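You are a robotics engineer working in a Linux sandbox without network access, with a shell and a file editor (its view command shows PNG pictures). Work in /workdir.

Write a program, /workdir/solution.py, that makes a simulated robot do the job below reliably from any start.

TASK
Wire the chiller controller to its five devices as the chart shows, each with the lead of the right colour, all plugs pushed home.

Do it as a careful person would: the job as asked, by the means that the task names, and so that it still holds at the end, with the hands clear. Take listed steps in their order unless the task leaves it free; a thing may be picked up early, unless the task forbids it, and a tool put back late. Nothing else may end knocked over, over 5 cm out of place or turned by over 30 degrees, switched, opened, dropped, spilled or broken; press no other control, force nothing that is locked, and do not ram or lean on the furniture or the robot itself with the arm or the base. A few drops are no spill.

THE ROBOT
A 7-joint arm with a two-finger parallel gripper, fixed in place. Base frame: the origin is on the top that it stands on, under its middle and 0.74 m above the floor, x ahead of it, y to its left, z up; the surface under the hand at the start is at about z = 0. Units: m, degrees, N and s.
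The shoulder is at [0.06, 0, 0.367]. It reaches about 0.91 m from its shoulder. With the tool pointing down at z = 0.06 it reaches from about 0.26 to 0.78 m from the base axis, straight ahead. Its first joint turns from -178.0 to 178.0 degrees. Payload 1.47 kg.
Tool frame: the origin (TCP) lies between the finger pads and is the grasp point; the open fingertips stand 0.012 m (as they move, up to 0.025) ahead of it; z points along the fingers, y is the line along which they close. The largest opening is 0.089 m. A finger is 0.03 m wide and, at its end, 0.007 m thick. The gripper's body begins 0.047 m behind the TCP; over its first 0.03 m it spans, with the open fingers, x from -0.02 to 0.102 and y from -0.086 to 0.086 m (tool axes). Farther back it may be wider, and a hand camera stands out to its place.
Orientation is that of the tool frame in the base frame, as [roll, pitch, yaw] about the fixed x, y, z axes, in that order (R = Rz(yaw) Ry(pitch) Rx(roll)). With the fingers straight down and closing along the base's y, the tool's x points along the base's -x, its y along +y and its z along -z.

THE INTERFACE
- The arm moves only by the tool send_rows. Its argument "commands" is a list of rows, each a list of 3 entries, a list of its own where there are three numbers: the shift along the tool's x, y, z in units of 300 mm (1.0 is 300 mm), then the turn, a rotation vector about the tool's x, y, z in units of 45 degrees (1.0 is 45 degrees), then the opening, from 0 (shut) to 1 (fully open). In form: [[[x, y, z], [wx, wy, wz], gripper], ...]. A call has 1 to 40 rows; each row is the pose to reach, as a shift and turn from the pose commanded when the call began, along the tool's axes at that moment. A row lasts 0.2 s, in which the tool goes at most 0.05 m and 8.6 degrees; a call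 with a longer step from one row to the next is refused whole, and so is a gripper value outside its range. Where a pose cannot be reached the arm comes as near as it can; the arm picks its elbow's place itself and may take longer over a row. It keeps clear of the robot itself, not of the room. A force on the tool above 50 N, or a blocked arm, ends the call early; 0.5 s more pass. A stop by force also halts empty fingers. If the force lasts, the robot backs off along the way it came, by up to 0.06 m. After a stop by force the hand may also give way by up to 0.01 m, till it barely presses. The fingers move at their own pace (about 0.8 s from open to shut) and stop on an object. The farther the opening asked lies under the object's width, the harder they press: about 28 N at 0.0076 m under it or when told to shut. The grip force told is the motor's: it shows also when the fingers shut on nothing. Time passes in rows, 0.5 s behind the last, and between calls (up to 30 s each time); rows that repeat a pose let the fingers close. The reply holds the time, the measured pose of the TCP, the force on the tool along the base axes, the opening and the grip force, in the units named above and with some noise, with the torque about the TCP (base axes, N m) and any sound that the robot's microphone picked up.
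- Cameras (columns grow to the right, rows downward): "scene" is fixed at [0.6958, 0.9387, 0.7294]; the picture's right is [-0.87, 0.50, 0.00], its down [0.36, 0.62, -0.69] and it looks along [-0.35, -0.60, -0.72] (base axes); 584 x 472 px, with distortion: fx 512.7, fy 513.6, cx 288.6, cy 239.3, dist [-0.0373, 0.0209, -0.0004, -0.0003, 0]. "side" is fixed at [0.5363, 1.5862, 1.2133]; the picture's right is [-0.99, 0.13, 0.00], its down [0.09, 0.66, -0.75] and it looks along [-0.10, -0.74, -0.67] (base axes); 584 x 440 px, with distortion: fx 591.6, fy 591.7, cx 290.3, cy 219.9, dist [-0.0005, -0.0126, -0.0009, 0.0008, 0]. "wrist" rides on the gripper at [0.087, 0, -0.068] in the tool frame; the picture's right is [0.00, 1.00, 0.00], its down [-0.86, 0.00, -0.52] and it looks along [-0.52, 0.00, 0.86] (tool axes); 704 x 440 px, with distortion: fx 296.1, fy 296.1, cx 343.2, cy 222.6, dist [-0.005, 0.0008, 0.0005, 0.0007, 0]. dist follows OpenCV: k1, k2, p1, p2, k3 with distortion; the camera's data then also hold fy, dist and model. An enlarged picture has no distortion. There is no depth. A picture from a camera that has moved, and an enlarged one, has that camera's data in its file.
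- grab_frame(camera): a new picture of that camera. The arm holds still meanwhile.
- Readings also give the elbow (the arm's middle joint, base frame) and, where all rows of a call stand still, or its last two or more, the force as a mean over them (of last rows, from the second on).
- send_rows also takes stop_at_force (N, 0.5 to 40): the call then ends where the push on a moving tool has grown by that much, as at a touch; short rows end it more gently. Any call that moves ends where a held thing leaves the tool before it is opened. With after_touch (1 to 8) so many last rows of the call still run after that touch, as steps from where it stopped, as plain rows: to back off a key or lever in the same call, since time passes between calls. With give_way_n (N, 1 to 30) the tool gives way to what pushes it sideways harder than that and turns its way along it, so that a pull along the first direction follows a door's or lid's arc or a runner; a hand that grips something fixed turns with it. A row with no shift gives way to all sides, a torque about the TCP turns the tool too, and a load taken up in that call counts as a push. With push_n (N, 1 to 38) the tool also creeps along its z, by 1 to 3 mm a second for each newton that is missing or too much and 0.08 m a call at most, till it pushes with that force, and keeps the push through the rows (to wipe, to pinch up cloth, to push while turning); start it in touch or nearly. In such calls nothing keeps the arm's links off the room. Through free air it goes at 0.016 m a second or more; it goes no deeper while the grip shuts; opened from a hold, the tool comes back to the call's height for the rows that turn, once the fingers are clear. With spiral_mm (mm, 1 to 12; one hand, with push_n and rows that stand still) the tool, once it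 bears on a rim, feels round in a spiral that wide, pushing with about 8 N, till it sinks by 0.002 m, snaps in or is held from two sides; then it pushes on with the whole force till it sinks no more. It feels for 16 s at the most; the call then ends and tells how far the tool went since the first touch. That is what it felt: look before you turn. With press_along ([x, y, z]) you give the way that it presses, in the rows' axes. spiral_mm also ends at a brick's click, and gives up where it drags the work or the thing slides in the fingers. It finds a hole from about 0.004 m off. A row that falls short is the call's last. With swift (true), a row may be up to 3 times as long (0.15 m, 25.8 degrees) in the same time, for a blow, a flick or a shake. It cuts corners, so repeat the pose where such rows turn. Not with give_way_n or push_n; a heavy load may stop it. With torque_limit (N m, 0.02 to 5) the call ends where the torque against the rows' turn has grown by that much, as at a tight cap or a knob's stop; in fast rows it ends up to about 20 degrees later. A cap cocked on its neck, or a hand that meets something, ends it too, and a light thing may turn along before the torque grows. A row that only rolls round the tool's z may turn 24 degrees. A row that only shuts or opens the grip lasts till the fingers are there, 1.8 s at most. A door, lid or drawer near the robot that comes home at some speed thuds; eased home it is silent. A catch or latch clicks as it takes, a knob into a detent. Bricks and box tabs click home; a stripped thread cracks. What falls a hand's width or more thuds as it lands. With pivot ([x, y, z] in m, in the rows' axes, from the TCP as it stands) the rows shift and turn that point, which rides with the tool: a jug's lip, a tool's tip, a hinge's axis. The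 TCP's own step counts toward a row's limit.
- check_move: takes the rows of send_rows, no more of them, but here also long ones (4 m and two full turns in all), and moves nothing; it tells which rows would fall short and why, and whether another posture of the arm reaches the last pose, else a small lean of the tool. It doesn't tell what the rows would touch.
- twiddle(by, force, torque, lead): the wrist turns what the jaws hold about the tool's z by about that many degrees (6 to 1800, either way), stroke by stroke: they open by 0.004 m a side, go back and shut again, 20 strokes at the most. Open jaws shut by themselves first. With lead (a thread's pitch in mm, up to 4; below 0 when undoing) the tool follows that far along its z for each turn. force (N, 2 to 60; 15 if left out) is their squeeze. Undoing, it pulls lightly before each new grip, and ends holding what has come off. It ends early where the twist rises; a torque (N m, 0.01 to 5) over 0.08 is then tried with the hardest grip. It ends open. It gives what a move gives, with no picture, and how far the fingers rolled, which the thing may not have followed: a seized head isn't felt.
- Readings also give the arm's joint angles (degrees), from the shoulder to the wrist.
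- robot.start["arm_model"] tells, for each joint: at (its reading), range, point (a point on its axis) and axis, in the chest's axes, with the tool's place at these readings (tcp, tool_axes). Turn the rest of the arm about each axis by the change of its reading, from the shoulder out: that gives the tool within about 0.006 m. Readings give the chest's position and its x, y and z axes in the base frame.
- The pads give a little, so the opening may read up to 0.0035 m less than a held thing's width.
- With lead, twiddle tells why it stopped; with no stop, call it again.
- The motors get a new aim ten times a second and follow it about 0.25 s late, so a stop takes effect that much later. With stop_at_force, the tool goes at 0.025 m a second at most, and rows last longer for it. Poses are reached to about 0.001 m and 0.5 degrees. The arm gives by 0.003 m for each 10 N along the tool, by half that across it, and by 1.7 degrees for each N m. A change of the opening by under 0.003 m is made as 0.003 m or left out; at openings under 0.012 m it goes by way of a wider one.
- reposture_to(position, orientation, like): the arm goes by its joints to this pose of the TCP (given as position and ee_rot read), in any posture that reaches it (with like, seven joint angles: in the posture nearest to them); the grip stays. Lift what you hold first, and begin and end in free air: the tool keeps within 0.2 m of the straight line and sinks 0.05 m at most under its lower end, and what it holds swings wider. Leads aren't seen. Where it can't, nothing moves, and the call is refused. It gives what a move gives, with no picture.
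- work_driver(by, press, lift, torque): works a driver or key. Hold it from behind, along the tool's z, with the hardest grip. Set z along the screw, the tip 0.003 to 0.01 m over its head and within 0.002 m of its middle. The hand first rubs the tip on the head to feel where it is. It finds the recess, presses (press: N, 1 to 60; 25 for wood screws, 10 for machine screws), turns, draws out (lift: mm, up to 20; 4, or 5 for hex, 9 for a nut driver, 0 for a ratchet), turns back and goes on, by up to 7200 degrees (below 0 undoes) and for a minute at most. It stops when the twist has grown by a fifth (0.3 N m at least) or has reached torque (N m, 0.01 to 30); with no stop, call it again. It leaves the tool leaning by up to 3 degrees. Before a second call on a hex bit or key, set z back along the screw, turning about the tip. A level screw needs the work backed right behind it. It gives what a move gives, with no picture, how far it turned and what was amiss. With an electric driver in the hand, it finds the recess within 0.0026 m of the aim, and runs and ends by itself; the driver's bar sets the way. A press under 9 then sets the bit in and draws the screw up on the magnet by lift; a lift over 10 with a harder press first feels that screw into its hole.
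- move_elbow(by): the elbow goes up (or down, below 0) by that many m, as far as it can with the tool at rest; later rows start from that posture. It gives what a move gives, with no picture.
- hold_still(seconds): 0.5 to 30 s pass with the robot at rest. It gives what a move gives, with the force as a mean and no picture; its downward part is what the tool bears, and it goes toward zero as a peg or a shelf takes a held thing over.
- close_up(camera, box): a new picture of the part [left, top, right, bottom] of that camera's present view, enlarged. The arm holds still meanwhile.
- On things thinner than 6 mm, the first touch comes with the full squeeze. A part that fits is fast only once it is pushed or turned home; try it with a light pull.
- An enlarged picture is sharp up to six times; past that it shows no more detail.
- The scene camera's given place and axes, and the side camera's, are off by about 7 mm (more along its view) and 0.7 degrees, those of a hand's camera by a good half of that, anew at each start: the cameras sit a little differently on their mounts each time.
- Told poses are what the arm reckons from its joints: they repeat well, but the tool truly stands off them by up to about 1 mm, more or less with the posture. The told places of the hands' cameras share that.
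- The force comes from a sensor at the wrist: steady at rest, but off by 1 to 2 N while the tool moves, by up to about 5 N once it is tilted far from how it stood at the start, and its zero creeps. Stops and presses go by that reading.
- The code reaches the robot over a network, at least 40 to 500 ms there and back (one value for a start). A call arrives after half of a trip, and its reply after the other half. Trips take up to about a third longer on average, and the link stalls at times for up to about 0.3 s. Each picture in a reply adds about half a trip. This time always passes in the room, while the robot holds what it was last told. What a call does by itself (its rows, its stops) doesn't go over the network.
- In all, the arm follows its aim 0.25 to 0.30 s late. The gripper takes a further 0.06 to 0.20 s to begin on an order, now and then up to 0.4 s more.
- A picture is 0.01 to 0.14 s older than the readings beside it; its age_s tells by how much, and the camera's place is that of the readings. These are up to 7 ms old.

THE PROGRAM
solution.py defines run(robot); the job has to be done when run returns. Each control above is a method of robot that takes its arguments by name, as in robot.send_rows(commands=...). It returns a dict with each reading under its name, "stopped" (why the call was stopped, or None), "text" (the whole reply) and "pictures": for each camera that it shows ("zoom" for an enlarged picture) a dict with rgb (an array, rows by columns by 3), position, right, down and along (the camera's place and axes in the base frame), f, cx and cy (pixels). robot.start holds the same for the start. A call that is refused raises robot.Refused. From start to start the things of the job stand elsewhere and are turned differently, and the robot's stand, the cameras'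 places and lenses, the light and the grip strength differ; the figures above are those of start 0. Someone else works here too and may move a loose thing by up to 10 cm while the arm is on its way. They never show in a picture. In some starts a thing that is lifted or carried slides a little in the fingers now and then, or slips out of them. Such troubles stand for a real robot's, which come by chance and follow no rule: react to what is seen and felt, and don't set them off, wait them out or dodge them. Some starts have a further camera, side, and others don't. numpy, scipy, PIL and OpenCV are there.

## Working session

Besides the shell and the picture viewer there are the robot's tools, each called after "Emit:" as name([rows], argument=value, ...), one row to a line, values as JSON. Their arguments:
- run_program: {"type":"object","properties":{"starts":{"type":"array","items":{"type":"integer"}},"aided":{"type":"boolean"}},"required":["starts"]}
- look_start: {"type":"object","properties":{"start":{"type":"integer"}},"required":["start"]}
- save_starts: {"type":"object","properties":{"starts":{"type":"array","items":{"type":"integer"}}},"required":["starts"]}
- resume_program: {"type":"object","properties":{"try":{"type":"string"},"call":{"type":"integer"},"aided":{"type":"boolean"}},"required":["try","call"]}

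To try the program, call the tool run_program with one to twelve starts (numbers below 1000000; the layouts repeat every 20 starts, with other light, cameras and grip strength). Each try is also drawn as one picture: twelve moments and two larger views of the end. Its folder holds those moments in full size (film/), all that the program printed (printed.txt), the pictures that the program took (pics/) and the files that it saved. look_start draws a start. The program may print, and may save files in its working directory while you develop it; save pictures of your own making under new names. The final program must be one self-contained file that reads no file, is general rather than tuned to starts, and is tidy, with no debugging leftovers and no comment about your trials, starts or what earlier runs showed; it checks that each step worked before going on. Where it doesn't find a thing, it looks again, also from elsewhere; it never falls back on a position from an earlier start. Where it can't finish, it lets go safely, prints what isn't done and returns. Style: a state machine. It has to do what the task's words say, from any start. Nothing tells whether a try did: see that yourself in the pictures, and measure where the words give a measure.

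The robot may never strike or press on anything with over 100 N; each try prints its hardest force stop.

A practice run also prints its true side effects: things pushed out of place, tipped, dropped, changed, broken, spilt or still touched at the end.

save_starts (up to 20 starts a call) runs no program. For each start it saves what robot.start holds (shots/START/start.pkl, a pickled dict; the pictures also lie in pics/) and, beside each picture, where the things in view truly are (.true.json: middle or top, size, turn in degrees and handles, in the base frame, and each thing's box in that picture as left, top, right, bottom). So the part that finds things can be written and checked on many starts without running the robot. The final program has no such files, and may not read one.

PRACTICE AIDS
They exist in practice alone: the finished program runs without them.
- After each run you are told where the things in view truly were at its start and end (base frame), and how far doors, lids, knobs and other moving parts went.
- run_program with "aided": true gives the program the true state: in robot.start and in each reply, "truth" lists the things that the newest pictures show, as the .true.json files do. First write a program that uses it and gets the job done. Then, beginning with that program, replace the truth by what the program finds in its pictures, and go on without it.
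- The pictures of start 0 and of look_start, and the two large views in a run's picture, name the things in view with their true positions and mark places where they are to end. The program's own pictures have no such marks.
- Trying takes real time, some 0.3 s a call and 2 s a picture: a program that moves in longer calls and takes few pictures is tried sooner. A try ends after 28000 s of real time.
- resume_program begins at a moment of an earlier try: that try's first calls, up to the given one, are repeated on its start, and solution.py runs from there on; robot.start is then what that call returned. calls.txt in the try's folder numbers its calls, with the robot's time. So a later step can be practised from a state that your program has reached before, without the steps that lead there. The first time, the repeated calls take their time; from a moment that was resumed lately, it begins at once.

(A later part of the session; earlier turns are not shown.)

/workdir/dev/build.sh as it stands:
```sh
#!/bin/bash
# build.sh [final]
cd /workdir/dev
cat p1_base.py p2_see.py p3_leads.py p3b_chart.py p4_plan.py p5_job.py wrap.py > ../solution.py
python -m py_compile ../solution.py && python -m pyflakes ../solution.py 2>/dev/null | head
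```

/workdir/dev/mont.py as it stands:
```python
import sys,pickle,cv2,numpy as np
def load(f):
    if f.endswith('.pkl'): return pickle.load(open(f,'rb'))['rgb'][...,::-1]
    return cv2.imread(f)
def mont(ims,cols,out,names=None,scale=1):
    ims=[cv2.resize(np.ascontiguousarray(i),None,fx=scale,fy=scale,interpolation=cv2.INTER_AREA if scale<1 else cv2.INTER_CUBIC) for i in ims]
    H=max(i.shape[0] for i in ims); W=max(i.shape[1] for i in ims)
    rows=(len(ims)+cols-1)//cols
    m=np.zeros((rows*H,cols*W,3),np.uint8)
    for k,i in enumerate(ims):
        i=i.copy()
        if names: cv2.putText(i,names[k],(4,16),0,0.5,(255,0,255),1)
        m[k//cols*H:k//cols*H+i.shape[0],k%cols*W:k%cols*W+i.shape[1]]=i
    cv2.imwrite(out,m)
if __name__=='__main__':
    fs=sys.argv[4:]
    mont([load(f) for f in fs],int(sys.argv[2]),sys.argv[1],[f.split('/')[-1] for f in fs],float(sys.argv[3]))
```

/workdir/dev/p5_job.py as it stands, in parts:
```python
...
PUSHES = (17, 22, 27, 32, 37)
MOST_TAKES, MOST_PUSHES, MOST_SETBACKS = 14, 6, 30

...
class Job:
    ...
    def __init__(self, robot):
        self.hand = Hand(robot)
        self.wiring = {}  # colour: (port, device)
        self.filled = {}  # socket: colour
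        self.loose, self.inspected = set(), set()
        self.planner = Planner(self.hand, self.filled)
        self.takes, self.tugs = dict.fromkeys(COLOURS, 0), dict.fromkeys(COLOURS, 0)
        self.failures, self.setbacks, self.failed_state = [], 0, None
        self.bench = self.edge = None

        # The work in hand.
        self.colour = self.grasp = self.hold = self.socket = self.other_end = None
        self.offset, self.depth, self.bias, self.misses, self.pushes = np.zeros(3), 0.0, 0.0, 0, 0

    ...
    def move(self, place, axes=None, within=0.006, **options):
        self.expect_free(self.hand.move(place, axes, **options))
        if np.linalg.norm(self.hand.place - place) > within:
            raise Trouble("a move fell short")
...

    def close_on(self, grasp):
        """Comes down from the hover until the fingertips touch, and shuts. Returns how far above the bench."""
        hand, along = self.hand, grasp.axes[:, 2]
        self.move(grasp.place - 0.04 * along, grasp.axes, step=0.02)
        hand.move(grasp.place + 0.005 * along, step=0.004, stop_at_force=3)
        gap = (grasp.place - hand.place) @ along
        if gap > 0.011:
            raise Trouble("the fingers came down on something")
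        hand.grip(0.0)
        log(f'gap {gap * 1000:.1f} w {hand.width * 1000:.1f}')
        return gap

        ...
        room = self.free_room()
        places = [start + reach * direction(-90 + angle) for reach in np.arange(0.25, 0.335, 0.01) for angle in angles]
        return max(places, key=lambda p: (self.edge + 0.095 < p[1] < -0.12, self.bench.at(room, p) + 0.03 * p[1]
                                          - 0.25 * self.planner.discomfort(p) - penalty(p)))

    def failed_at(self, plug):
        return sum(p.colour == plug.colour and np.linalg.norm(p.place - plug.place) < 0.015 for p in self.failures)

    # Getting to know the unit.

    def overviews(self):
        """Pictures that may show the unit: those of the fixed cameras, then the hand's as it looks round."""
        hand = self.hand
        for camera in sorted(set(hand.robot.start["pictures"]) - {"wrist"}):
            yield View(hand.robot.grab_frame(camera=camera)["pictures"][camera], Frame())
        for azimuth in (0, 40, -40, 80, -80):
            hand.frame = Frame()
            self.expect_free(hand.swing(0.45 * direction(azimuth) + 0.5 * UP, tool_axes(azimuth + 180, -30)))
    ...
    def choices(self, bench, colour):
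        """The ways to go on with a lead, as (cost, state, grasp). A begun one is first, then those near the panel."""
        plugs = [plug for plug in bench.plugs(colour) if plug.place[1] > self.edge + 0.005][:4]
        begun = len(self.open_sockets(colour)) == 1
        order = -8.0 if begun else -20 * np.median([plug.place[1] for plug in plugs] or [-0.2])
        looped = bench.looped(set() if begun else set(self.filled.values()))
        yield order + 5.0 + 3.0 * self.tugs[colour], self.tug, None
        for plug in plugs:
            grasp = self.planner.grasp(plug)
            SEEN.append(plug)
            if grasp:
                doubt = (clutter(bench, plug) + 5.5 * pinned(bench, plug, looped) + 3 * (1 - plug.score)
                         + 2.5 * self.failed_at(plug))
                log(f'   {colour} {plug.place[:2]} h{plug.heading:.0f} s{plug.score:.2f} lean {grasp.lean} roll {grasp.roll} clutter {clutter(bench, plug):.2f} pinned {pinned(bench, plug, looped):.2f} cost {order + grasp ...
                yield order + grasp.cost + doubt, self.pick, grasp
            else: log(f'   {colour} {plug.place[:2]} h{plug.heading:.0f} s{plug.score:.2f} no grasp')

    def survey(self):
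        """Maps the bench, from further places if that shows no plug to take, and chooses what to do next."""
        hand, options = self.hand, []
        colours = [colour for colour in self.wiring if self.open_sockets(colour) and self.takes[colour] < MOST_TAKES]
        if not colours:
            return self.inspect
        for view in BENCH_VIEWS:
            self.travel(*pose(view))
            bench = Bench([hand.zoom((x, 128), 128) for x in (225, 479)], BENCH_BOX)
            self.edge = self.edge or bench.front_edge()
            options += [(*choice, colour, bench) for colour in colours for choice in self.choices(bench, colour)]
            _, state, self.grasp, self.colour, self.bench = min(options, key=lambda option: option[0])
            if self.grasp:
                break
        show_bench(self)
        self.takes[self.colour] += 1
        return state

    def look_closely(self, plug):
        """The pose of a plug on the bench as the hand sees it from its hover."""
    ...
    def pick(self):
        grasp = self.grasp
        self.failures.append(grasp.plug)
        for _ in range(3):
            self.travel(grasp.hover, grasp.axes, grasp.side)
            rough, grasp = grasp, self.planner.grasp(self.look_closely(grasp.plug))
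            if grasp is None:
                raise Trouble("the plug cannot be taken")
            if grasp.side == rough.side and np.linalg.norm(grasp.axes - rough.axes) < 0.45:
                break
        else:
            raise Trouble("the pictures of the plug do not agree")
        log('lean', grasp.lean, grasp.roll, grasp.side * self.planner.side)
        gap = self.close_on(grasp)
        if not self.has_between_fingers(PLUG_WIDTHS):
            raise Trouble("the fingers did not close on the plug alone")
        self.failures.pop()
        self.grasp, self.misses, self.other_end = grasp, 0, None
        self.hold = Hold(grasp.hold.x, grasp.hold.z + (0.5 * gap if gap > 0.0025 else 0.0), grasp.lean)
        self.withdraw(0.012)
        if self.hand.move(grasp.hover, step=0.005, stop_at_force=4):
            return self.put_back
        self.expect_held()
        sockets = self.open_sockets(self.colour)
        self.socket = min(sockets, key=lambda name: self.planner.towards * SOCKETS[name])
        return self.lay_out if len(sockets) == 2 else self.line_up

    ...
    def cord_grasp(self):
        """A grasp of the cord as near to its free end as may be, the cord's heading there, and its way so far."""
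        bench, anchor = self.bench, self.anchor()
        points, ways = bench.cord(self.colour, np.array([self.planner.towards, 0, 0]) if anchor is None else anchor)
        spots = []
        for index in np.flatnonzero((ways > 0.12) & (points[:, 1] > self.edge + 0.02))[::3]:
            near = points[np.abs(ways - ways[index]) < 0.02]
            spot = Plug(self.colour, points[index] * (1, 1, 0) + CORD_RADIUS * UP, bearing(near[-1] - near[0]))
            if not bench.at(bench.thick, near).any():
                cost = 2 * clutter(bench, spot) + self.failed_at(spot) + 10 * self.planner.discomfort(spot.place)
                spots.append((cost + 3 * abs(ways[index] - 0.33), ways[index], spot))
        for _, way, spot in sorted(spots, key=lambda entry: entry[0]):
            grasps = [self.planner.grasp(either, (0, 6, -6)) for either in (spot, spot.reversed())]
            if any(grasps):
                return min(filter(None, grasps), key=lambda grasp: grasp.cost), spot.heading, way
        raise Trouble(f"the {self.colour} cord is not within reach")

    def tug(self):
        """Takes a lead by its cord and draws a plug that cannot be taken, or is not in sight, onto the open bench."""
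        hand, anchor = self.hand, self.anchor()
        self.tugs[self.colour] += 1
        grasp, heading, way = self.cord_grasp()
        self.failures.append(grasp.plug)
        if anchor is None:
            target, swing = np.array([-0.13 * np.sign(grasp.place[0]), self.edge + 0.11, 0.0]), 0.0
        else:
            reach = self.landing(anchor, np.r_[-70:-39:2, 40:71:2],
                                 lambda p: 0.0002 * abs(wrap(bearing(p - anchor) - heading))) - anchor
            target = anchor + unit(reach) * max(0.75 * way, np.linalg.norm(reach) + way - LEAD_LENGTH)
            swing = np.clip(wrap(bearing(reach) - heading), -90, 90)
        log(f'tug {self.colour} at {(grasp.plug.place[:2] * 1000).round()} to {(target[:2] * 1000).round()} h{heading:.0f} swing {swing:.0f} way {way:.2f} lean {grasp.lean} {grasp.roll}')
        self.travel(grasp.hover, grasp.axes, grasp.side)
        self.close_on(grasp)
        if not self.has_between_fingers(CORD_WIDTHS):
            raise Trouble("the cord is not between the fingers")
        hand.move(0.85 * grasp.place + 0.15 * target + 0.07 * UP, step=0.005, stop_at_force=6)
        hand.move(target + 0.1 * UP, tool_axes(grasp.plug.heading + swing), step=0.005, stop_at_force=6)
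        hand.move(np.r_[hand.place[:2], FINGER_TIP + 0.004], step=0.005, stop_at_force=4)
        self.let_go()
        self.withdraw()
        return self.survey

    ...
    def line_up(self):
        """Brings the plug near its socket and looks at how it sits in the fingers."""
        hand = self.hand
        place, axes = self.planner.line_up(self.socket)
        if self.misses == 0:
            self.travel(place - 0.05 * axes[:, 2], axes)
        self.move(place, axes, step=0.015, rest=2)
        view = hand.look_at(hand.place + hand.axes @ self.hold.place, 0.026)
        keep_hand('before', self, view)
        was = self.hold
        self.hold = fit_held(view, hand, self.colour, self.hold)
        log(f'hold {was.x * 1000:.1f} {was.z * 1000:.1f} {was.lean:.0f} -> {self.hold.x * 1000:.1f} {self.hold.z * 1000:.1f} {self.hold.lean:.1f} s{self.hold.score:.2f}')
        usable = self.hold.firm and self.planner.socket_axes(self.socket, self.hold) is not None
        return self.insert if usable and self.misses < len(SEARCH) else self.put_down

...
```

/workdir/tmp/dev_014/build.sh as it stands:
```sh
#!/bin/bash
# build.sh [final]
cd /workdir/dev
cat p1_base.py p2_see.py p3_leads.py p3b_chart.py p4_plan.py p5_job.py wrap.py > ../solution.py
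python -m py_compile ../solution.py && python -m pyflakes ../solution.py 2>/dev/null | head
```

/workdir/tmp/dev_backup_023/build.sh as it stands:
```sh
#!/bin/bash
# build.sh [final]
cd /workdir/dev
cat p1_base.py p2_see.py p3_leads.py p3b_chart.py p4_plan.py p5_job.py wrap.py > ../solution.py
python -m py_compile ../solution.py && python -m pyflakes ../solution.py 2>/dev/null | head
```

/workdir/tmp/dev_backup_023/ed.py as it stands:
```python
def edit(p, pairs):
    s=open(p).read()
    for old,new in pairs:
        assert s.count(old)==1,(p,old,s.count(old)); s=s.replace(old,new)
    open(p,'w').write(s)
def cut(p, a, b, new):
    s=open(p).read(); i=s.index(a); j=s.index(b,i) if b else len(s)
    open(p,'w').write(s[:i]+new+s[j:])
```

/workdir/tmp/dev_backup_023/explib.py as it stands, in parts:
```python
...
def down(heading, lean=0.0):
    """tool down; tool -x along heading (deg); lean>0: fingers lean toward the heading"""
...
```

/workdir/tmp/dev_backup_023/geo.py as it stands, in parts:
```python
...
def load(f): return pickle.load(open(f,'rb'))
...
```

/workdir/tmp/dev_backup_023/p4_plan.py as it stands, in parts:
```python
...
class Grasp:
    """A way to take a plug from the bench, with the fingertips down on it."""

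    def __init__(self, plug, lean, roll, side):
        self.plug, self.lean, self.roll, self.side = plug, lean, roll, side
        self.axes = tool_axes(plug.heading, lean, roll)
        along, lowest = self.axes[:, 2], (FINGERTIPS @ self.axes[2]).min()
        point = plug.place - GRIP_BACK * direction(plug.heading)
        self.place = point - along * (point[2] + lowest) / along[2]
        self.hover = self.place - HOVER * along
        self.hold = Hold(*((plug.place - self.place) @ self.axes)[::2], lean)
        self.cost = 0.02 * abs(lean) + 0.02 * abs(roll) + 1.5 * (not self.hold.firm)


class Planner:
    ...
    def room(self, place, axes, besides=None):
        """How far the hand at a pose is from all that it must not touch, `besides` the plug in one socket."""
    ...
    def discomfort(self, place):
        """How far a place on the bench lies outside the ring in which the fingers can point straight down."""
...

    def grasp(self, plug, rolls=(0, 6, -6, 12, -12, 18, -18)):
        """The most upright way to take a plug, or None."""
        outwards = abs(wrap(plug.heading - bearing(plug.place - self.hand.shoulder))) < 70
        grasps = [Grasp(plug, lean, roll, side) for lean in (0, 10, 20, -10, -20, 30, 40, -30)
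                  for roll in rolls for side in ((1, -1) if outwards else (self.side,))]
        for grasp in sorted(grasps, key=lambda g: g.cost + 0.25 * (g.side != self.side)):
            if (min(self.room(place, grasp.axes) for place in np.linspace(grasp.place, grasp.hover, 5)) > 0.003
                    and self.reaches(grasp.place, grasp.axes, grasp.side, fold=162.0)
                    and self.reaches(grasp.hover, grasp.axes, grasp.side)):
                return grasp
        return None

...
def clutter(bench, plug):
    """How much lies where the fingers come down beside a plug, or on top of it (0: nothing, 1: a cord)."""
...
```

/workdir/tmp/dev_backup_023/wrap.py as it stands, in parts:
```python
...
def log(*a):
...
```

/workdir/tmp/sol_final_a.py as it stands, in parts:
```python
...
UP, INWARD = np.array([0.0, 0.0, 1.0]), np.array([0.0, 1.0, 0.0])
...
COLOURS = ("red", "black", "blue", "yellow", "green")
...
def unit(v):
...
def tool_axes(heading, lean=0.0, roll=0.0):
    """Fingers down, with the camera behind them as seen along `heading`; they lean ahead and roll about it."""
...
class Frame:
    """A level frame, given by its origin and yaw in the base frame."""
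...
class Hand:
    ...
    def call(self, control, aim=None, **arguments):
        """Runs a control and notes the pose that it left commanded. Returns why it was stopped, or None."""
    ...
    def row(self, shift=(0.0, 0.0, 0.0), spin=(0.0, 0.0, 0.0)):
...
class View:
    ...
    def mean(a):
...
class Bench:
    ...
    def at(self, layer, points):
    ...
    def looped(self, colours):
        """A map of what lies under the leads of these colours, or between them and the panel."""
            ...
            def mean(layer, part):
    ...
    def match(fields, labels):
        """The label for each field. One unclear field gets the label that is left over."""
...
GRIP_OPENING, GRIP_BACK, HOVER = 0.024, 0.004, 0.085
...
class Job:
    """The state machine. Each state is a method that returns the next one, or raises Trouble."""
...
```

```bash
cd /workdir; P=runs/025_start117/pics; python dev/mont.py tmp/m.png 2 1.0 $P/237_zoom.png $P/238_zoom.png $P/243_zoom.png $P/244_zoom.png $P/267_zoom.png $P/268_zoom.png
cat > solution.py <<'E'
import cv2
def run(robot):
    s=robot.start
    print(s.get('position'), s.get('ee_rot'), s.get('wrist_force'), s.get('grip_width'))
    for c in ('wrist','scene'):
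        cv2.imwrite(f'at_{c}.png', robot.grab_frame(camera=c)['pictures'][c]['rgb'][...,::-1])
    cv2.imwrite('at_zoom.png', robot.close_up(camera='scene', box=[150,150,450,400])['pictures']['zoom']['rgb'][...,::-1])
    print(robot.hold_still(seconds=1)['text'])
E
```

```text
(no output)
```

Emit:
resume_program(try="025_start117", call=216)

```text
start 117: the program ran to its end; ended at 464 s after 4 calls; force stops 0; side effects: red lead is still touched; picture: runs/026_start117/film.png
truly, at the start (base frame, m): red lead middle [0.424, 0.224, 0.003]; red plug middle [0.58, 0.372, 0.007], turned 150.0 degrees; red plug middle [0.243, 0.101, 0.007], turned 38.0 degrees; blue lead middle [0.397, 0.417, 0.003]; blue plug middle [0.573, 0.548, 0.007], turned 126.0 degrees; blue plug middle [0.221, 0.285, 0.007], turned -53.0 degrees; black lead middle [0.511, 0.257, 0.004]; black plug middle [0.649, 0.427, 0.011], turned -37.0 degrees; black plug middle [0.364, 0.094, 0.007], turned 140.0 degrees; green lead middle [0.54, 0.37, 0.003]; green plug middle [0.73, 0.48, 0.007], turned -58.0 degrees; green plug middle [0.351, 0.26, 0.007], turned 129.0 degrees; yellow lead middle [0.405, 0.227, 0.006]; yellow plug middle [0.518, 0.415, 0.007], turned -28.0 degrees; yellow plug middle [0.266, 0.058, 0.007], turned 135.0 degrees
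truly, at the end (base frame, m): red lead middle [0.583, 0.401, 0.067]; red plug middle [0.748, 0.445, 0.04], turned 50.0 degrees; red plug middle [0.596, 0.293, 0.041], turned 38.0 degrees; blue lead middle [0.396, 0.415, 0.004]; blue plug middle [0.592, 0.512, 0.007], turned 109.0 degrees; blue plug middle [0.222, 0.284, 0.007], turned -50.0 degrees; black lead middle [0.42, 0.268, 0.019]; black plug middle [0.569, 0.266, 0.04], turned -119.0 degrees; black plug middle [0.429, 0.126, 0.04], turned -139.0 degrees; green lead middle [0.451, 0.348, 0.005]; green plug middle [0.643, 0.452, 0.007], turned -65.0 degrees; green plug middle [0.289, 0.206, 0.007], turned 148.0 degrees; yellow lead middle [0.347, 0.176, 0.029]; yellow plug middle [0.512, 0.209, 0.04], turned 36.0 degrees; yellow plug middle [0.316, 0.012, 0.04], turned 41.0 degrees; wiring chart middle [0.811, 0.082, 0.133], turned -134.0 degrees
[0.5073, 0.378, 0.1114] [-179.3, 1.0, -162.8] [9.7, -3.5, -5.4] 0.0248
time_s: 463.8
position: [0.507, 0.3777, 0.1119]
ee_rot: [-179.3, 1.0, -162.8]
wrist_force: [9.9, -3.4, -5.3]
mean force: [9.87, -3.43, -5.4]
wrist_torque: [0.01, -0.16, 0.21]
grip_width: 0.0248
grip_force: 0.1
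joint angles: [38.1, 38.3, 2.7, 100.5, -4.2, 40.7, -153.8]
elbow: [0.2341, 0.139, 0.564]
chest position: [-0.0, -0.0001, 0.367]
chest axes: [[1.0, 0.0, -0.0001], [0.0, 1.0, -0.0001], [0.0001, 0.0001, 1.0]]
```

```bash
cd /workdir; cp tmp/sol_final_a.py solution.py; ls -d runs/026*; ls runs/026*
```

```text
runs/026_start117
at_scene.png
at_wrist.png
at_zoom.png
calls.txt
film
film.png
pics
printed.txt
solution.py
```

View /workdir/tmp/m.png

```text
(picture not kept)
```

```bash
cd /workdir; cmp solution.py tmp/sol_final_a.py && echo "solution restored"; R=runs/026_start117; python dev/mont.py tmp/m.png 2 1.0 $R/at_wrist.png $R/at_zoom.png
```

```text
solution restored
```

View /workdir/tmp/m.png

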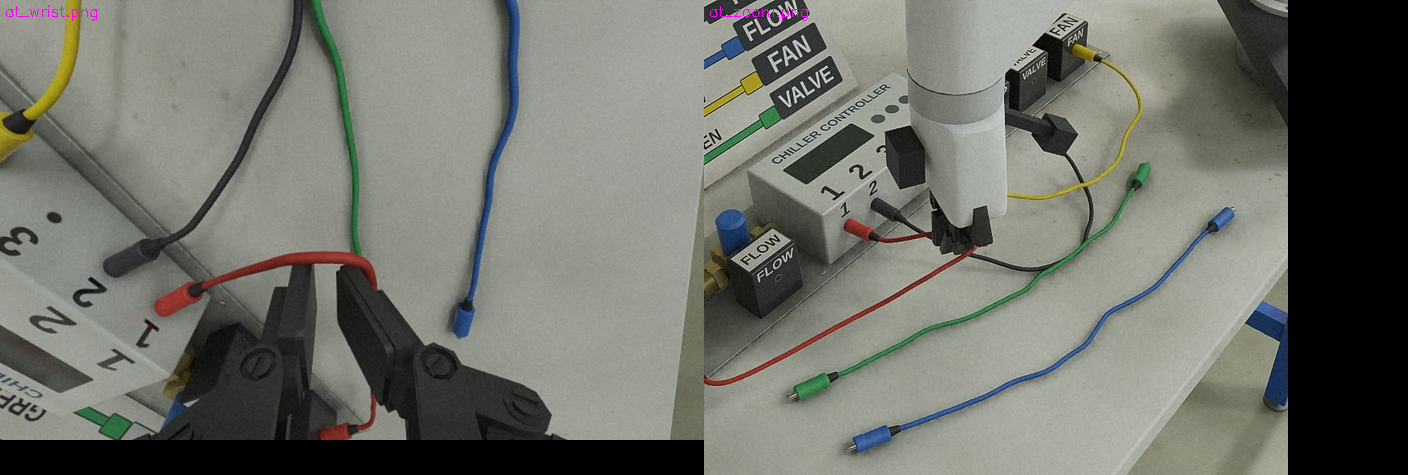

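```bash
cd /workdir; python - <<'E'
import re,glob,numpy as np
rows=[];wd=[]
for f in sorted(glob.glob('runs/02[0-3]_start*/log.txt')):
    st=None;L=open(f).read().split('\n')
    for i,l in enumerate(L):
        if l.startswith('STATE'): st=l.split()[1]
        m=re.search(r'#(\d+) (\w+) .*?t([\d.]+) p\[(.*?)\] F\[(.*?)\] w([\d.]+)',l)
        if not m: continue
        F=np.array(m[5].split(),float);p=np.array(m[4].split(),float)
        nxt=next((x for x in L[i+1:i+3] if x.strip()),'')
        if m[2]=='repo' and float(m[6])>20: rows.append((st,np.hypot(*F[:2]),abs(F[2]),f,m[1]))
        if m[2]=='send' and float(m[6])>20 and nxt.startswith('STATE survey'): wd.append((st,np.hypot(*F[:2]),abs(F[2]),f,m[1]))
for name,R in (('after swings',rows),('before survey',wd)):
    print(name)
    for st in sorted({r[0] for r in R}):
        a=np.array([r[1:3] for r in R if r[0]==st]); print('  ',st,len(a),'horizontal',np.percentile(a[:,0],(50,95,100)).round(1),'vertical',np.percentile(a[:,1],(50,95,100)).round(1))
print(sorted(wd,key=lambda r:-r[1])[:5])
E
grep -h -A12 "^tug " runs/02[0-3]_start*/log.txt | grep -c "^tug "; grep -h -A10 "^tug " runs/02[0-3]_start*/log.txt | grep "^tug \|'stop_at_force': 6" | cut -c1-200 | head -60
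```

```text
after swings
   calibrate 226 horizontal [0.3 0.9 2.1] vertical [0.2 0.6 0.8]
   inspect 283 horizontal [0.4 1.1 2.6] vertical [0.3 0.8 1.2]
   locate_unit 28 horizontal [0.4 0.9 1.7] vertical [0.2 0.8 0.9]
   pick 315 horizontal [0.4 0.9 1.2] vertical [0.2 0.7 1.3]
   read_wiring 48 horizontal [0.6 2.3 3. ] vertical [0.3 1.4 2.2]
   report 28 horizontal [0.4 1.1 1.2] vertical [0.3 1.1 1.3]
   survey 336 horizontal [0.4 1.1 1.7] vertical [0.3 1.  1.3]
   tug 5 horizontal [0.4 0.9 0.9] vertical [0.3 0.5 0.5]
before survey
   check_socket 560 horizontal [0.4 1.  2.4] vertical [0.3 0.8 1.3]
   put_down 13 horizontal [0.4 0.8 1. ] vertical [0.1 0.4 0.5]
   read_wiring 28 horizontal [0.4 1.8 2.5] vertical [0.3 1.5 1.9]
   recover 19 horizontal [0.4 0.6 0.7] vertical [0.1 0.4 0.9]
   tug 5 horizontal [0.3 0.7 0.8] vertical [0.2 0.4 0.4]
[('read_wiring', np.float64(2.5238858928247927), np.float64(1.9), 'runs/023_start52/log.txt', '29'), ('check_socket', np.float64(2.4083189157584592), np.float64(0.1), 'runs/022_start24/log.txt', '377'), ('check_socket', np.float64(2.3430749027719964), np.float64(0.0), 'runs/022_start24/log.txt', '198'), ('check_socket', np.float64(2.1095023109728985), np.float64(1.1), 'runs/020_start14/log.txt', '310'), ('check_socket', np.float64(1.9849433241279208), np.float64(0.5), 'runs/023_start52/log.txt', '120')]
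5
tug yellow at [ -21. -185.] to [ 100. -170.] h168 swing 0 way 0.31 lean 0 0
  #295 send 15 {'stop_at_force': 6} t581.2 p[   0.8 -183.7   91. ] F[ 0.6 -0.1 -0.4] w4.0/28.2 J[  42   31    9  119   -8   30 -157] 
  #296 send 22 {'stop_at_force': 6} t586.3 p[ 100.5 -170.   100.1] F[ 0.1 -0.3  0. ] w4.0/27.8 J[  38   16   11  142   -8   22 -158] 
tug yellow at [  38. -174.] to [  49. -120.] h164 swing 40 way 0.39 lean 0 0
  #226 send 15 {'stop_at_force': 6} t468.1 p[  42.6 -173.    47.9] F[ 0.  -0.1 -0.5] w6.4/26.9 J[-67  49  -1  94   1  37  -8] ['stopped in row 5: the held thing left the tool; the commanded pose is no
  #227 send 16 {'stop_at_force': 6} t472.2 p[  48.8 -119.9  100.4] F[ 0.1 -0.1 -0.3] w6.4/26.6 J[-69  40   7 100  -7  41 -37] 
tug green at [  55. -199.] to [-100. -170.] h44 swing 0 way 0.33 lean 0 0
  #427 send 15 {'stop_at_force': 6} t866.7 p[  29.1 -196.7   91.1] F[ 0.3  0.3 -0.1] w4.0/27.3 J[-71  43   0  96   0  41 110] 
  #428 send 28 {'stop_at_force': 6} t873.1 p[-100.5 -170.2   99.8] F[ 0.5  0.2 -0.3] w4.0/27.0 J[-74  24   0 129   1  28 106] 
tug red at [-163. -112.] to [ 130. -233.] h174 swing 0 way 0.32 lean 0 0
  #158 send 18 {'stop_at_force': 6} t317.6 p[-115.8 -130.7   91.7] F[ 0.6  0.7 -0.4] w3.9/27.8 J[  43   50   14   85  -15   47 -157] 
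  #159 send 37 {'stop_at_force': 6} t329.3 p[ 130.3 -232.9  100.6] F[ 0.3  0.8 -0.2] w3.9/28.2 J[  50   20   20  137  -15   25 -135] 
tug yellow at [-156. -147.] to [ 130. -234.] h-20 swing 0 way 0.12 lean 0 0
  #314 send 17 {'stop_at_force': 6} t603.0 p[-143.  -145.7   55.8] F[-0.9  3.   0.3] w3.6/28.6 J[-59  27 -14 136  21  20 154] ['stopped in row 10: the force on the tool changed by as much as was asked
  #315 send 37 {'stop_at_force': 6} t604.5 p[-137.5 -144.3   56.3] F[-1.3  3.3  0.6] w3.6/28.1 J[-58  27 -14 135  21  22 154] ['stopped in row 3: the force on the tool changed by as much as was asked;
```

```bash
cd /workdir; P=runs/025_start117/pics; python dev/mont.py tmp/m.png 5 0.5 $(for n in 404 406 408 411 421 423 425 449 451 459 461 479 482 513 515 524 533 535 543 553 555 563 574 583 594 602; do echo $P/${n}_zoom.png; done)
```

```text
(no output)
```

View /workdir/tmp/m.png

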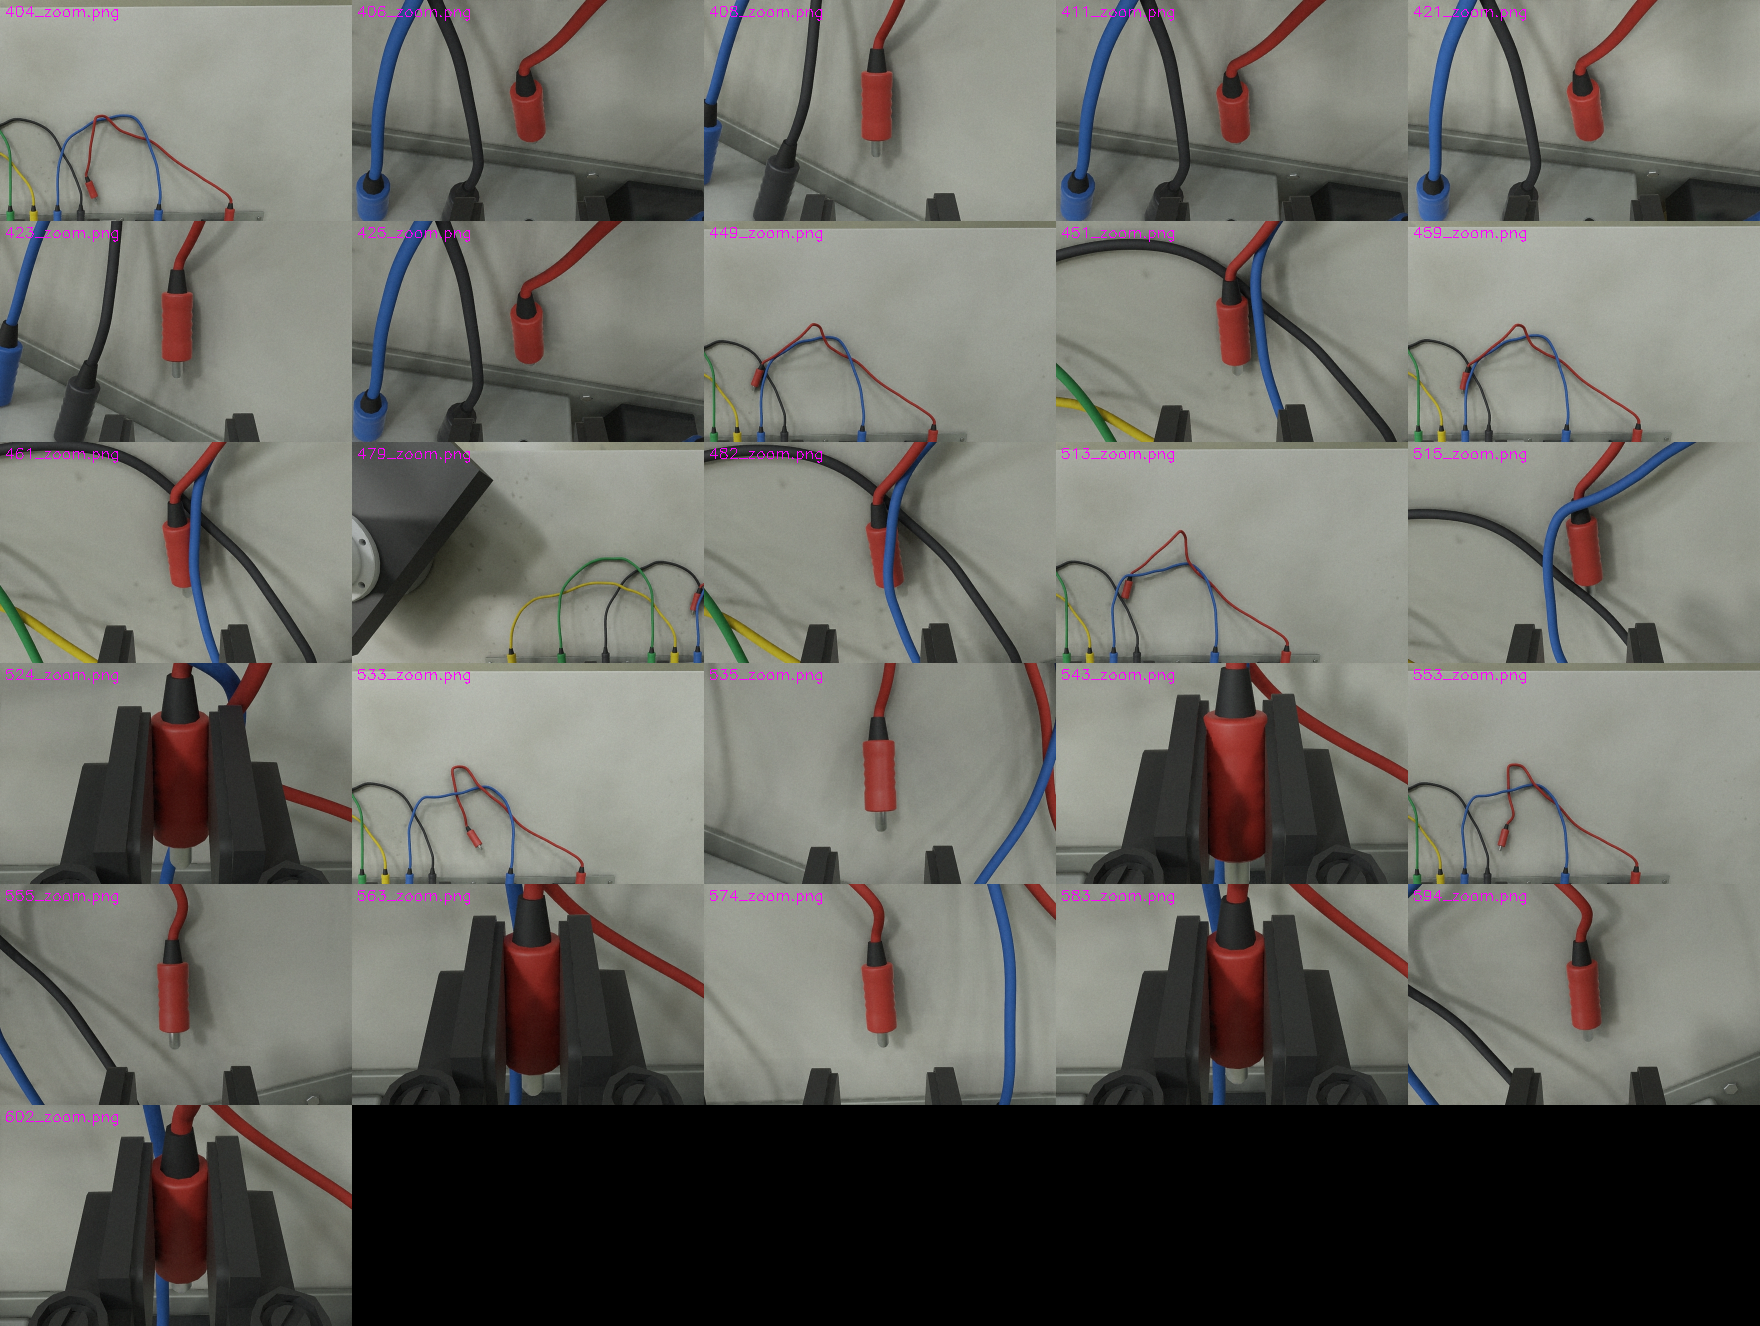

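```bash
cd /workdir; python - <<'E'
exec(open('dev/ed.py').read())
edit('dev/p4_plan.py',[
('''    """A way to take a plug from the bench, with the fingertips down on it."""

    def __init__(self, plug, lean, roll, side):''','''    """A way to take a plug from the bench, with the fingertips down on it. `droop`: how far it lies nose down."""

    def __init__(self, plug, lean, roll, side, droop):'''),
('''[::2], lean)
        self.cost = 0.02 * abs(lean) + 0.02''','''[::2], lean + droop)
        self.cost = 0.02 * abs(lean + 0.6 * droop) + 0.02'''),
("def grasp(self, plug, rolls=(0, 6, -6, 12, -12, 18, -18)):","def grasp(self, plug, droop=0.0, rolls=(0, 6, -6, 12, -12, 18, -18)):"),
("Grasp(plug, lean, roll, side) for","Grasp(plug, lean, roll, side, droop) for"),
])
edit('dev/p5_job.py',[
("MOST_TAKES, MOST_PUSHES, MOST_SETBACKS = 14, 6, 30","MOST_TAKES, MOST_PUSHES, MOST_SETBACKS = 20, 6, 30"),
('''        self.failures, self.setbacks''','''        self.droops = {colour: [0.0, 0.0] for colour in COLOURS}
        self.failures, self.setbacks'''),
('''    def close_on(self, grasp):''','''    def slacken(self):
        """Follows the pull of a cord that is taut round the empty fingers, so that it drops off them."""
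        hand = self.hand
        for _ in range(3):
            pull = hand.force * (1, 1, 0)
            if np.linalg.norm(pull) < 4.0:
                return
            log('slacken', pull)
            place = hand.place + 0.035 * unit(pull)
            if self.planner.room(place, hand.axes) < 0.003:
                return
            hand.move(place, step=0.005, rest=4)

    def close_on(self, grasp):'''),
('''    # Getting to know the unit.
''','''    def grasp_of(self, plug):
        """A way to take a plug, allowing for it to lie as far nose down as at both of its lead's last two takes."""
        return self.planner.grasp(plug, np.median([0.0, *self.droops[plug.colour][-2:]]))

    # Getting to know the unit.
'''),
("            grasp = self.planner.grasp(plug)\n","            grasp = self.grasp_of(plug)\n"),
("self.planner.grasp(self.look_closely(grasp.plug))","self.grasp_of(self.look_closely(grasp.plug))"),
('''        hand, options = self.hand, []
''','''        hand, options = self.hand, []
        self.slacken()
'''),
('''        spots = []
''','''        spots, looped = [], bench.looped(set(self.filled.values()) - {self.colour})
'''),
('''                cost = 2 * clutter(bench, spot) + self.failed_at(spot) + 10 * self.planner.discomfort(spot.place)
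''','''                cost = (2 * clutter(bench, spot) + 4 * bench.at(looped, near).mean() + self.failed_at(spot)
                        + 10 * self.planner.discomfort(spot.place))
'''),
("self.planner.grasp(either, (0, 6, -6))","self.planner.grasp(either, rolls=(0, 6, -6))"),
('''        hand.move(target + 0.1 * UP, tool_axes(grasp.plug.heading + swing), step=0.005, stop_at_force=6)
''','''        if hand.move(target + 0.1 * UP, tool_axes(grasp.plug.heading + swing), step=0.005, stop_at_force=6):
            back = (grasp.place - hand.place) * (1, 1, 0)
            hand.move(hand.place + back * 0.04 / max(0.04, np.linalg.norm(back)), step=0.005)
'''),
('''        usable = self.hold.firm''','''        if self.misses == 0:
            self.droops[self.colour].append(self.hold.lean - self.grasp.lean)
        usable = self.hold.firm'''),
])
E
bash dev/build.sh; grep -n "def slacken" -A14 solution.py
```

```text
988:    def slacken(self):
989-        """Follows the pull of a cord that is taut round the empty fingers, so that it drops off them."""
990-        hand = self.hand
991-        for _ in range(3):
992-            pull = hand.force * (1, 1, 0)
993-            if np.linalg.norm(pull) < 4.0:
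994-                return
995-            log('slacken', pull)
996-            place = hand.place + 0.035 * unit(pull)
997-            if self.planner.room(place, hand.axes) < 0.003:
998-                return
999-            hand.move(place, step=0.005, rest=4)
1000-
1001-    def close_on(self, grasp):
1002-        """Comes down from the hover until the fingertips touch, and shuts. Returns how far above the bench."""
```

Emit:
run_program(starts=[117])

```text
start 117: the program ran to its end; ended at 734 s after 357 calls; force stops 0; side effects: none; picture: runs/027_start117/film.png
truly, at the start (base frame, m): red lead middle [0.424, 0.224, 0.003]; red plug middle [0.58, 0.372, 0.007], turned 150.0 degrees; red plug middle [0.243, 0.101, 0.007], turned 38.0 degrees; blue lead middle [0.397, 0.417, 0.003]; blue plug middle [0.573, 0.548, 0.007], turned 126.0 degrees; blue plug middle [0.221, 0.285, 0.007], turned -53.0 degrees; black lead middle [0.511, 0.257, 0.004]; black plug middle [0.649, 0.427, 0.011], turned -37.0 degrees; black plug middle [0.364, 0.094, 0.007], turned 140.0 degrees; green lead middle [0.54, 0.37, 0.003]; green plug middle [0.73, 0.48, 0.007], turned -58.0 degrees; green plug middle [0.351, 0.26, 0.007], turned 129.0 degrees; yellow lead middle [0.405, 0.227, 0.006]; yellow plug middle [0.518, 0.415, 0.007], turned -28.0 degrees; yellow plug middle [0.266, 0.058, 0.007], turned 135.0 degrees
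truly, at the end (base frame, m): red lead middle [0.604, 0.446, 0.017]; red plug middle [0.597, 0.294, 0.04], turned -134.0 degrees; red plug middle [0.749, 0.446, 0.04], turned -136.0 degrees; blue lead middle [0.525, 0.378, 0.019]; blue plug middle [0.662, 0.359, 0.04], turned 32.0 degrees; blue plug middle [0.541, 0.237, 0.04], turned -135.0 degrees; black lead middle [0.426, 0.273, 0.017]; black plug middle [0.429, 0.126, 0.04], turned 37.0 degrees; black plug middle [0.569, 0.266, 0.04], turned -152.0 degrees; green lead middle [0.355, 0.208, 0.02]; green plug middle [0.376, 0.073, 0.04], turned -138.0 degrees; green plug middle [0.484, 0.181, 0.04], turned -137.0 degrees; yellow lead middle [0.348, 0.174, 0.023]; yellow plug middle [0.512, 0.209, 0.04], turned 44.0 degrees; yellow plug middle [0.316, 0.013, 0.04], turned 45.0 degrees
All five leads are wired and pushed home.
```

```bash
cd /workdir; grep -c "^tug\|^slacken" runs/027_start117/log.txt; grep "^fit\|^wiring" runs/027_start117/log.txt
cat > dev/harness.py <<'E'
import re,sys,subprocess
subprocess.run(['bash','/workdir/dev/build.sh'])
l=[x for x in open('/workdir/runs/027_start117/log.txt') if x.startswith('fit')][0]
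m=re.match(r'fit \[(.*?)\] (\S+) \[(.*?)\]',l)
o=[float(v) for v in m[1].split()]; mount=[float(v)/1000 for v in m[3].split()]
filled=sys.argv[1]; stop=sys.argv[2]
import pickle
start=pickle.load(open('/workdir/shots/117/start.pkl','rb'))
keep={k:start[k] for k in ('arm_model','chest position','chest axes','ee_rot','position')}
w={k:(v.tolist() if hasattr(v,'tolist') else v) for k,v in start['pictures']['wrist'].items() if k!='rgb'}
open('/workdir/solution.py','a').write(f'''
def _resume(robot):
    now = robot.start
    robot.start = dict(now, **{keep!r}, pictures={{'wrist': dict({w!r}, rgb=np.zeros((440, 704, 3), np.uint8))}})
    job = Job(robot); h = job.hand
    h.frame, h.mount = Frame({o}, {m[2]}), np.array({mount}); h.opening = GRIP_OPENING
    h.call('send_rows', commands=[h.row()])
    job.wiring = dict(red=('1','PUMP'), black=('2','TEMP'), blue=('3','FLOW'), yellow=('4','FAN'), green=('5','VALVE'))
    job.filled.update({{n: c for c, ns in job.wiring.items() for n in ns if n in {filled.split(',')!r}}})
    job.locate_unit = job.survey
    {stop}
    job.run()
_run = _resume
''')
E
```

```text
0
fit [ 0.5515  0.2272 -0.0001] 225.02917688446942 [ 1.1348  2.0044  0.9394 -0.6528  6.1681  8.3973] 4.809961923643283e-05 27 shoulder [ 0.5082 -0.1871  0.3671]
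wiring {'red': ('1', 'PUMP'), 'yellow': ('4', 'FAN'), 'green': ('5', 'VALVE'), 'blue': ('3', 'FLOW'), 'black': ('2', 'TEMP')}
```

Emit:
save_starts(starts=[117])

```text
shots/117: start.pkl, pics/000_scene.true.json, pics/000_wrist.true.json, pics/000_side.true.json
```

```bash
cd /workdir; python dev/harness.py 1,PUMP,2,TEMP,4,FAN "job.takes.update(green=MOST_TAKES, blue=MOST_TAKES)" && python -m py_compile solution.py && tail -12 solution.py | cut -c1-200
```

```text
def _resume(robot):
    now = robot.start
    robot.start = dict(now, **{'arm_model': {'at': [49.04, -26.89, 6.55, 138.45, 3.18, 68.31, -126.3], 'range': [[-175.0, 175.0], [-116.0, 118.0], [-175.0, 175.0], [-3.0, 181.0], [-175.0, 175.0], [-95
    job = Job(robot); h = job.hand
    h.frame, h.mount = Frame([0.5515, 0.2272, -0.0001], 225.02917688446942), np.array([0.0011348, 0.0020044, 0.0009394000000000001, -0.0006528, 0.0061681, 0.0083973]); h.opening = GRIP_OPENING
    h.call('send_rows', commands=[h.row()])
    job.wiring = dict(red=('1','PUMP'), black=('2','TEMP'), blue=('3','FLOW'), yellow=('4','FAN'), green=('5','VALVE'))
    job.filled.update({n: c for c, ns in job.wiring.items() for n in ns if n in ['1', 'PUMP', '2', 'TEMP', '4', 'FAN']})
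    job.locate_unit = job.survey
    job.takes.update(green=MOST_TAKES, blue=MOST_TAKES)
    job.run()
_run = _resume
```

Emit:
resume_program(try="025_start117", call=216)

```text
start 117: the program ran to its end; ended at 500 s after 29 calls; force stops 0; side effects: none; picture: runs/029_start117/film.png
truly, at the start (base frame, m): red lead middle [0.424, 0.224, 0.003]; red plug middle [0.58, 0.372, 0.007], turned 150.0 degrees; red plug middle [0.243, 0.101, 0.007], turned 38.0 degrees; blue lead middle [0.397, 0.417, 0.003]; blue plug middle [0.573, 0.548, 0.007], turned 126.0 degrees; blue plug middle [0.221, 0.285, 0.007], turned -53.0 degrees; black lead middle [0.511, 0.257, 0.004]; black plug middle [0.649, 0.427, 0.011], turned -37.0 degrees; black plug middle [0.364, 0.094, 0.007], turned 140.0 degrees; green lead middle [0.54, 0.37, 0.003]; green plug middle [0.73, 0.48, 0.007], turned -58.0 degrees; green plug middle [0.351, 0.26, 0.007], turned 129.0 degrees; yellow lead middle [0.405, 0.227, 0.006]; yellow plug middle [0.518, 0.415, 0.007], turned -28.0 degrees; yellow plug middle [0.266, 0.058, 0.007], turned 135.0 degrees
truly, at the end (base frame, m): red lead middle [0.586, 0.422, 0.02]; red plug middle [0.748, 0.445, 0.04], turned 49.0 degrees; red plug middle [0.596, 0.294, 0.04], turned 45.0 degrees; blue lead middle [0.396, 0.415, 0.004]; blue plug middle [0.592, 0.512, 0.007], turned 109.0 degrees; blue plug middle [0.222, 0.284, 0.007], turned -50.0 degrees; black lead middle [0.42, 0.268, 0.019]; black plug middle [0.569, 0.266, 0.04], turned -119.0 degrees; black plug middle [0.429, 0.126, 0.04], turned -139.0 degrees; green lead middle [0.451, 0.348, 0.005]; green plug middle [0.643, 0.452, 0.007], turned -65.0 degrees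; green plug middle [0.289, 0.206, 0.007], turned 148.0 degrees; yellow lead middle [0.347, 0.176, 0.029]; yellow plug middle [0.512, 0.209, 0.04], turned 36.0 degrees; yellow plug middle [0.316, 0.012, 0.04], turned 41.0 degrees
Not done: the blue lead is not plugged in at 3; the blue lead is not plugged in at FLOW; the green lead is not plugged in at 5; the green lead is not plugged in at VALVE
```

```bash
cd /workdir; head -20 runs/028_start117/log.txt | cut -c1-220; grep "^seated" runs/028_start117/log.txt
```

```text
head: cannot open 'runs/028_start117/log.txt' for reading: No such file or directory
grep: runs/028_start117/log.txt: No such file or directory
```

```bash
cd /workdir; ls -d runs/02[7-9]*; head -14 runs/029_start117/log.txt | cut -c1-220; grep "^seated" runs/029_start117/log.txt
python dev/harness.py 1,PUMP,2,TEMP,4,FAN "pass"
```

```text
runs/027_start117
runs/029_start117
  #1 send 1  t461.7 p[ -75.3 -137.6  112. ] F[-4.6  9.4 -5.4] w24.8/0.1 J[  38   38    3  100   -4   41 -154] 
STATE survey
slacken [-4.6479  9.5766 -0.    ]
  #2 send 12  t464.9 p[ -91.3 -113.9  114. ] F[-0.1  0.3  0.3] w24.1/0.0 J[  35   41    3   95   -4   44 -156] 
STATE inspect
  #3 repo 0  t467.2 p[-243.3  -18.6  129.3] F[-1.6  0.6 -0.4] w24.1/0.0 J[  28   58    6   73    9   20 -113] 
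  #4 send 2  t468.6 p[-256.3  -19.3  107.9] F[-1.9  0.5  0.3] w24.1/0.1 J[  28   64    5   67    8   21 -113] 
STATE check_socket
  #5 close_up {'camera': 'wrist', 'box': [257, 158, 418, 258]} 
saved k001_seated
seated PUMP -14.0 s0.77
  #6 send 3  t470.6 p[-241.1  -19.5  133.6] F[-1.9  0.6  0.2] w24.1/0.1 J[  28   57    6   74    8   20 -113] 
STATE survey
STATE inspect
seated PUMP -14.0 s0.77
seated 1 -14.9 s0.85
seated 2 -14.9 s0.46
seated 4 -14.6 s0.87
seated TEMP -15.2 s0.39
seated FAN -14.3 s0.87
```

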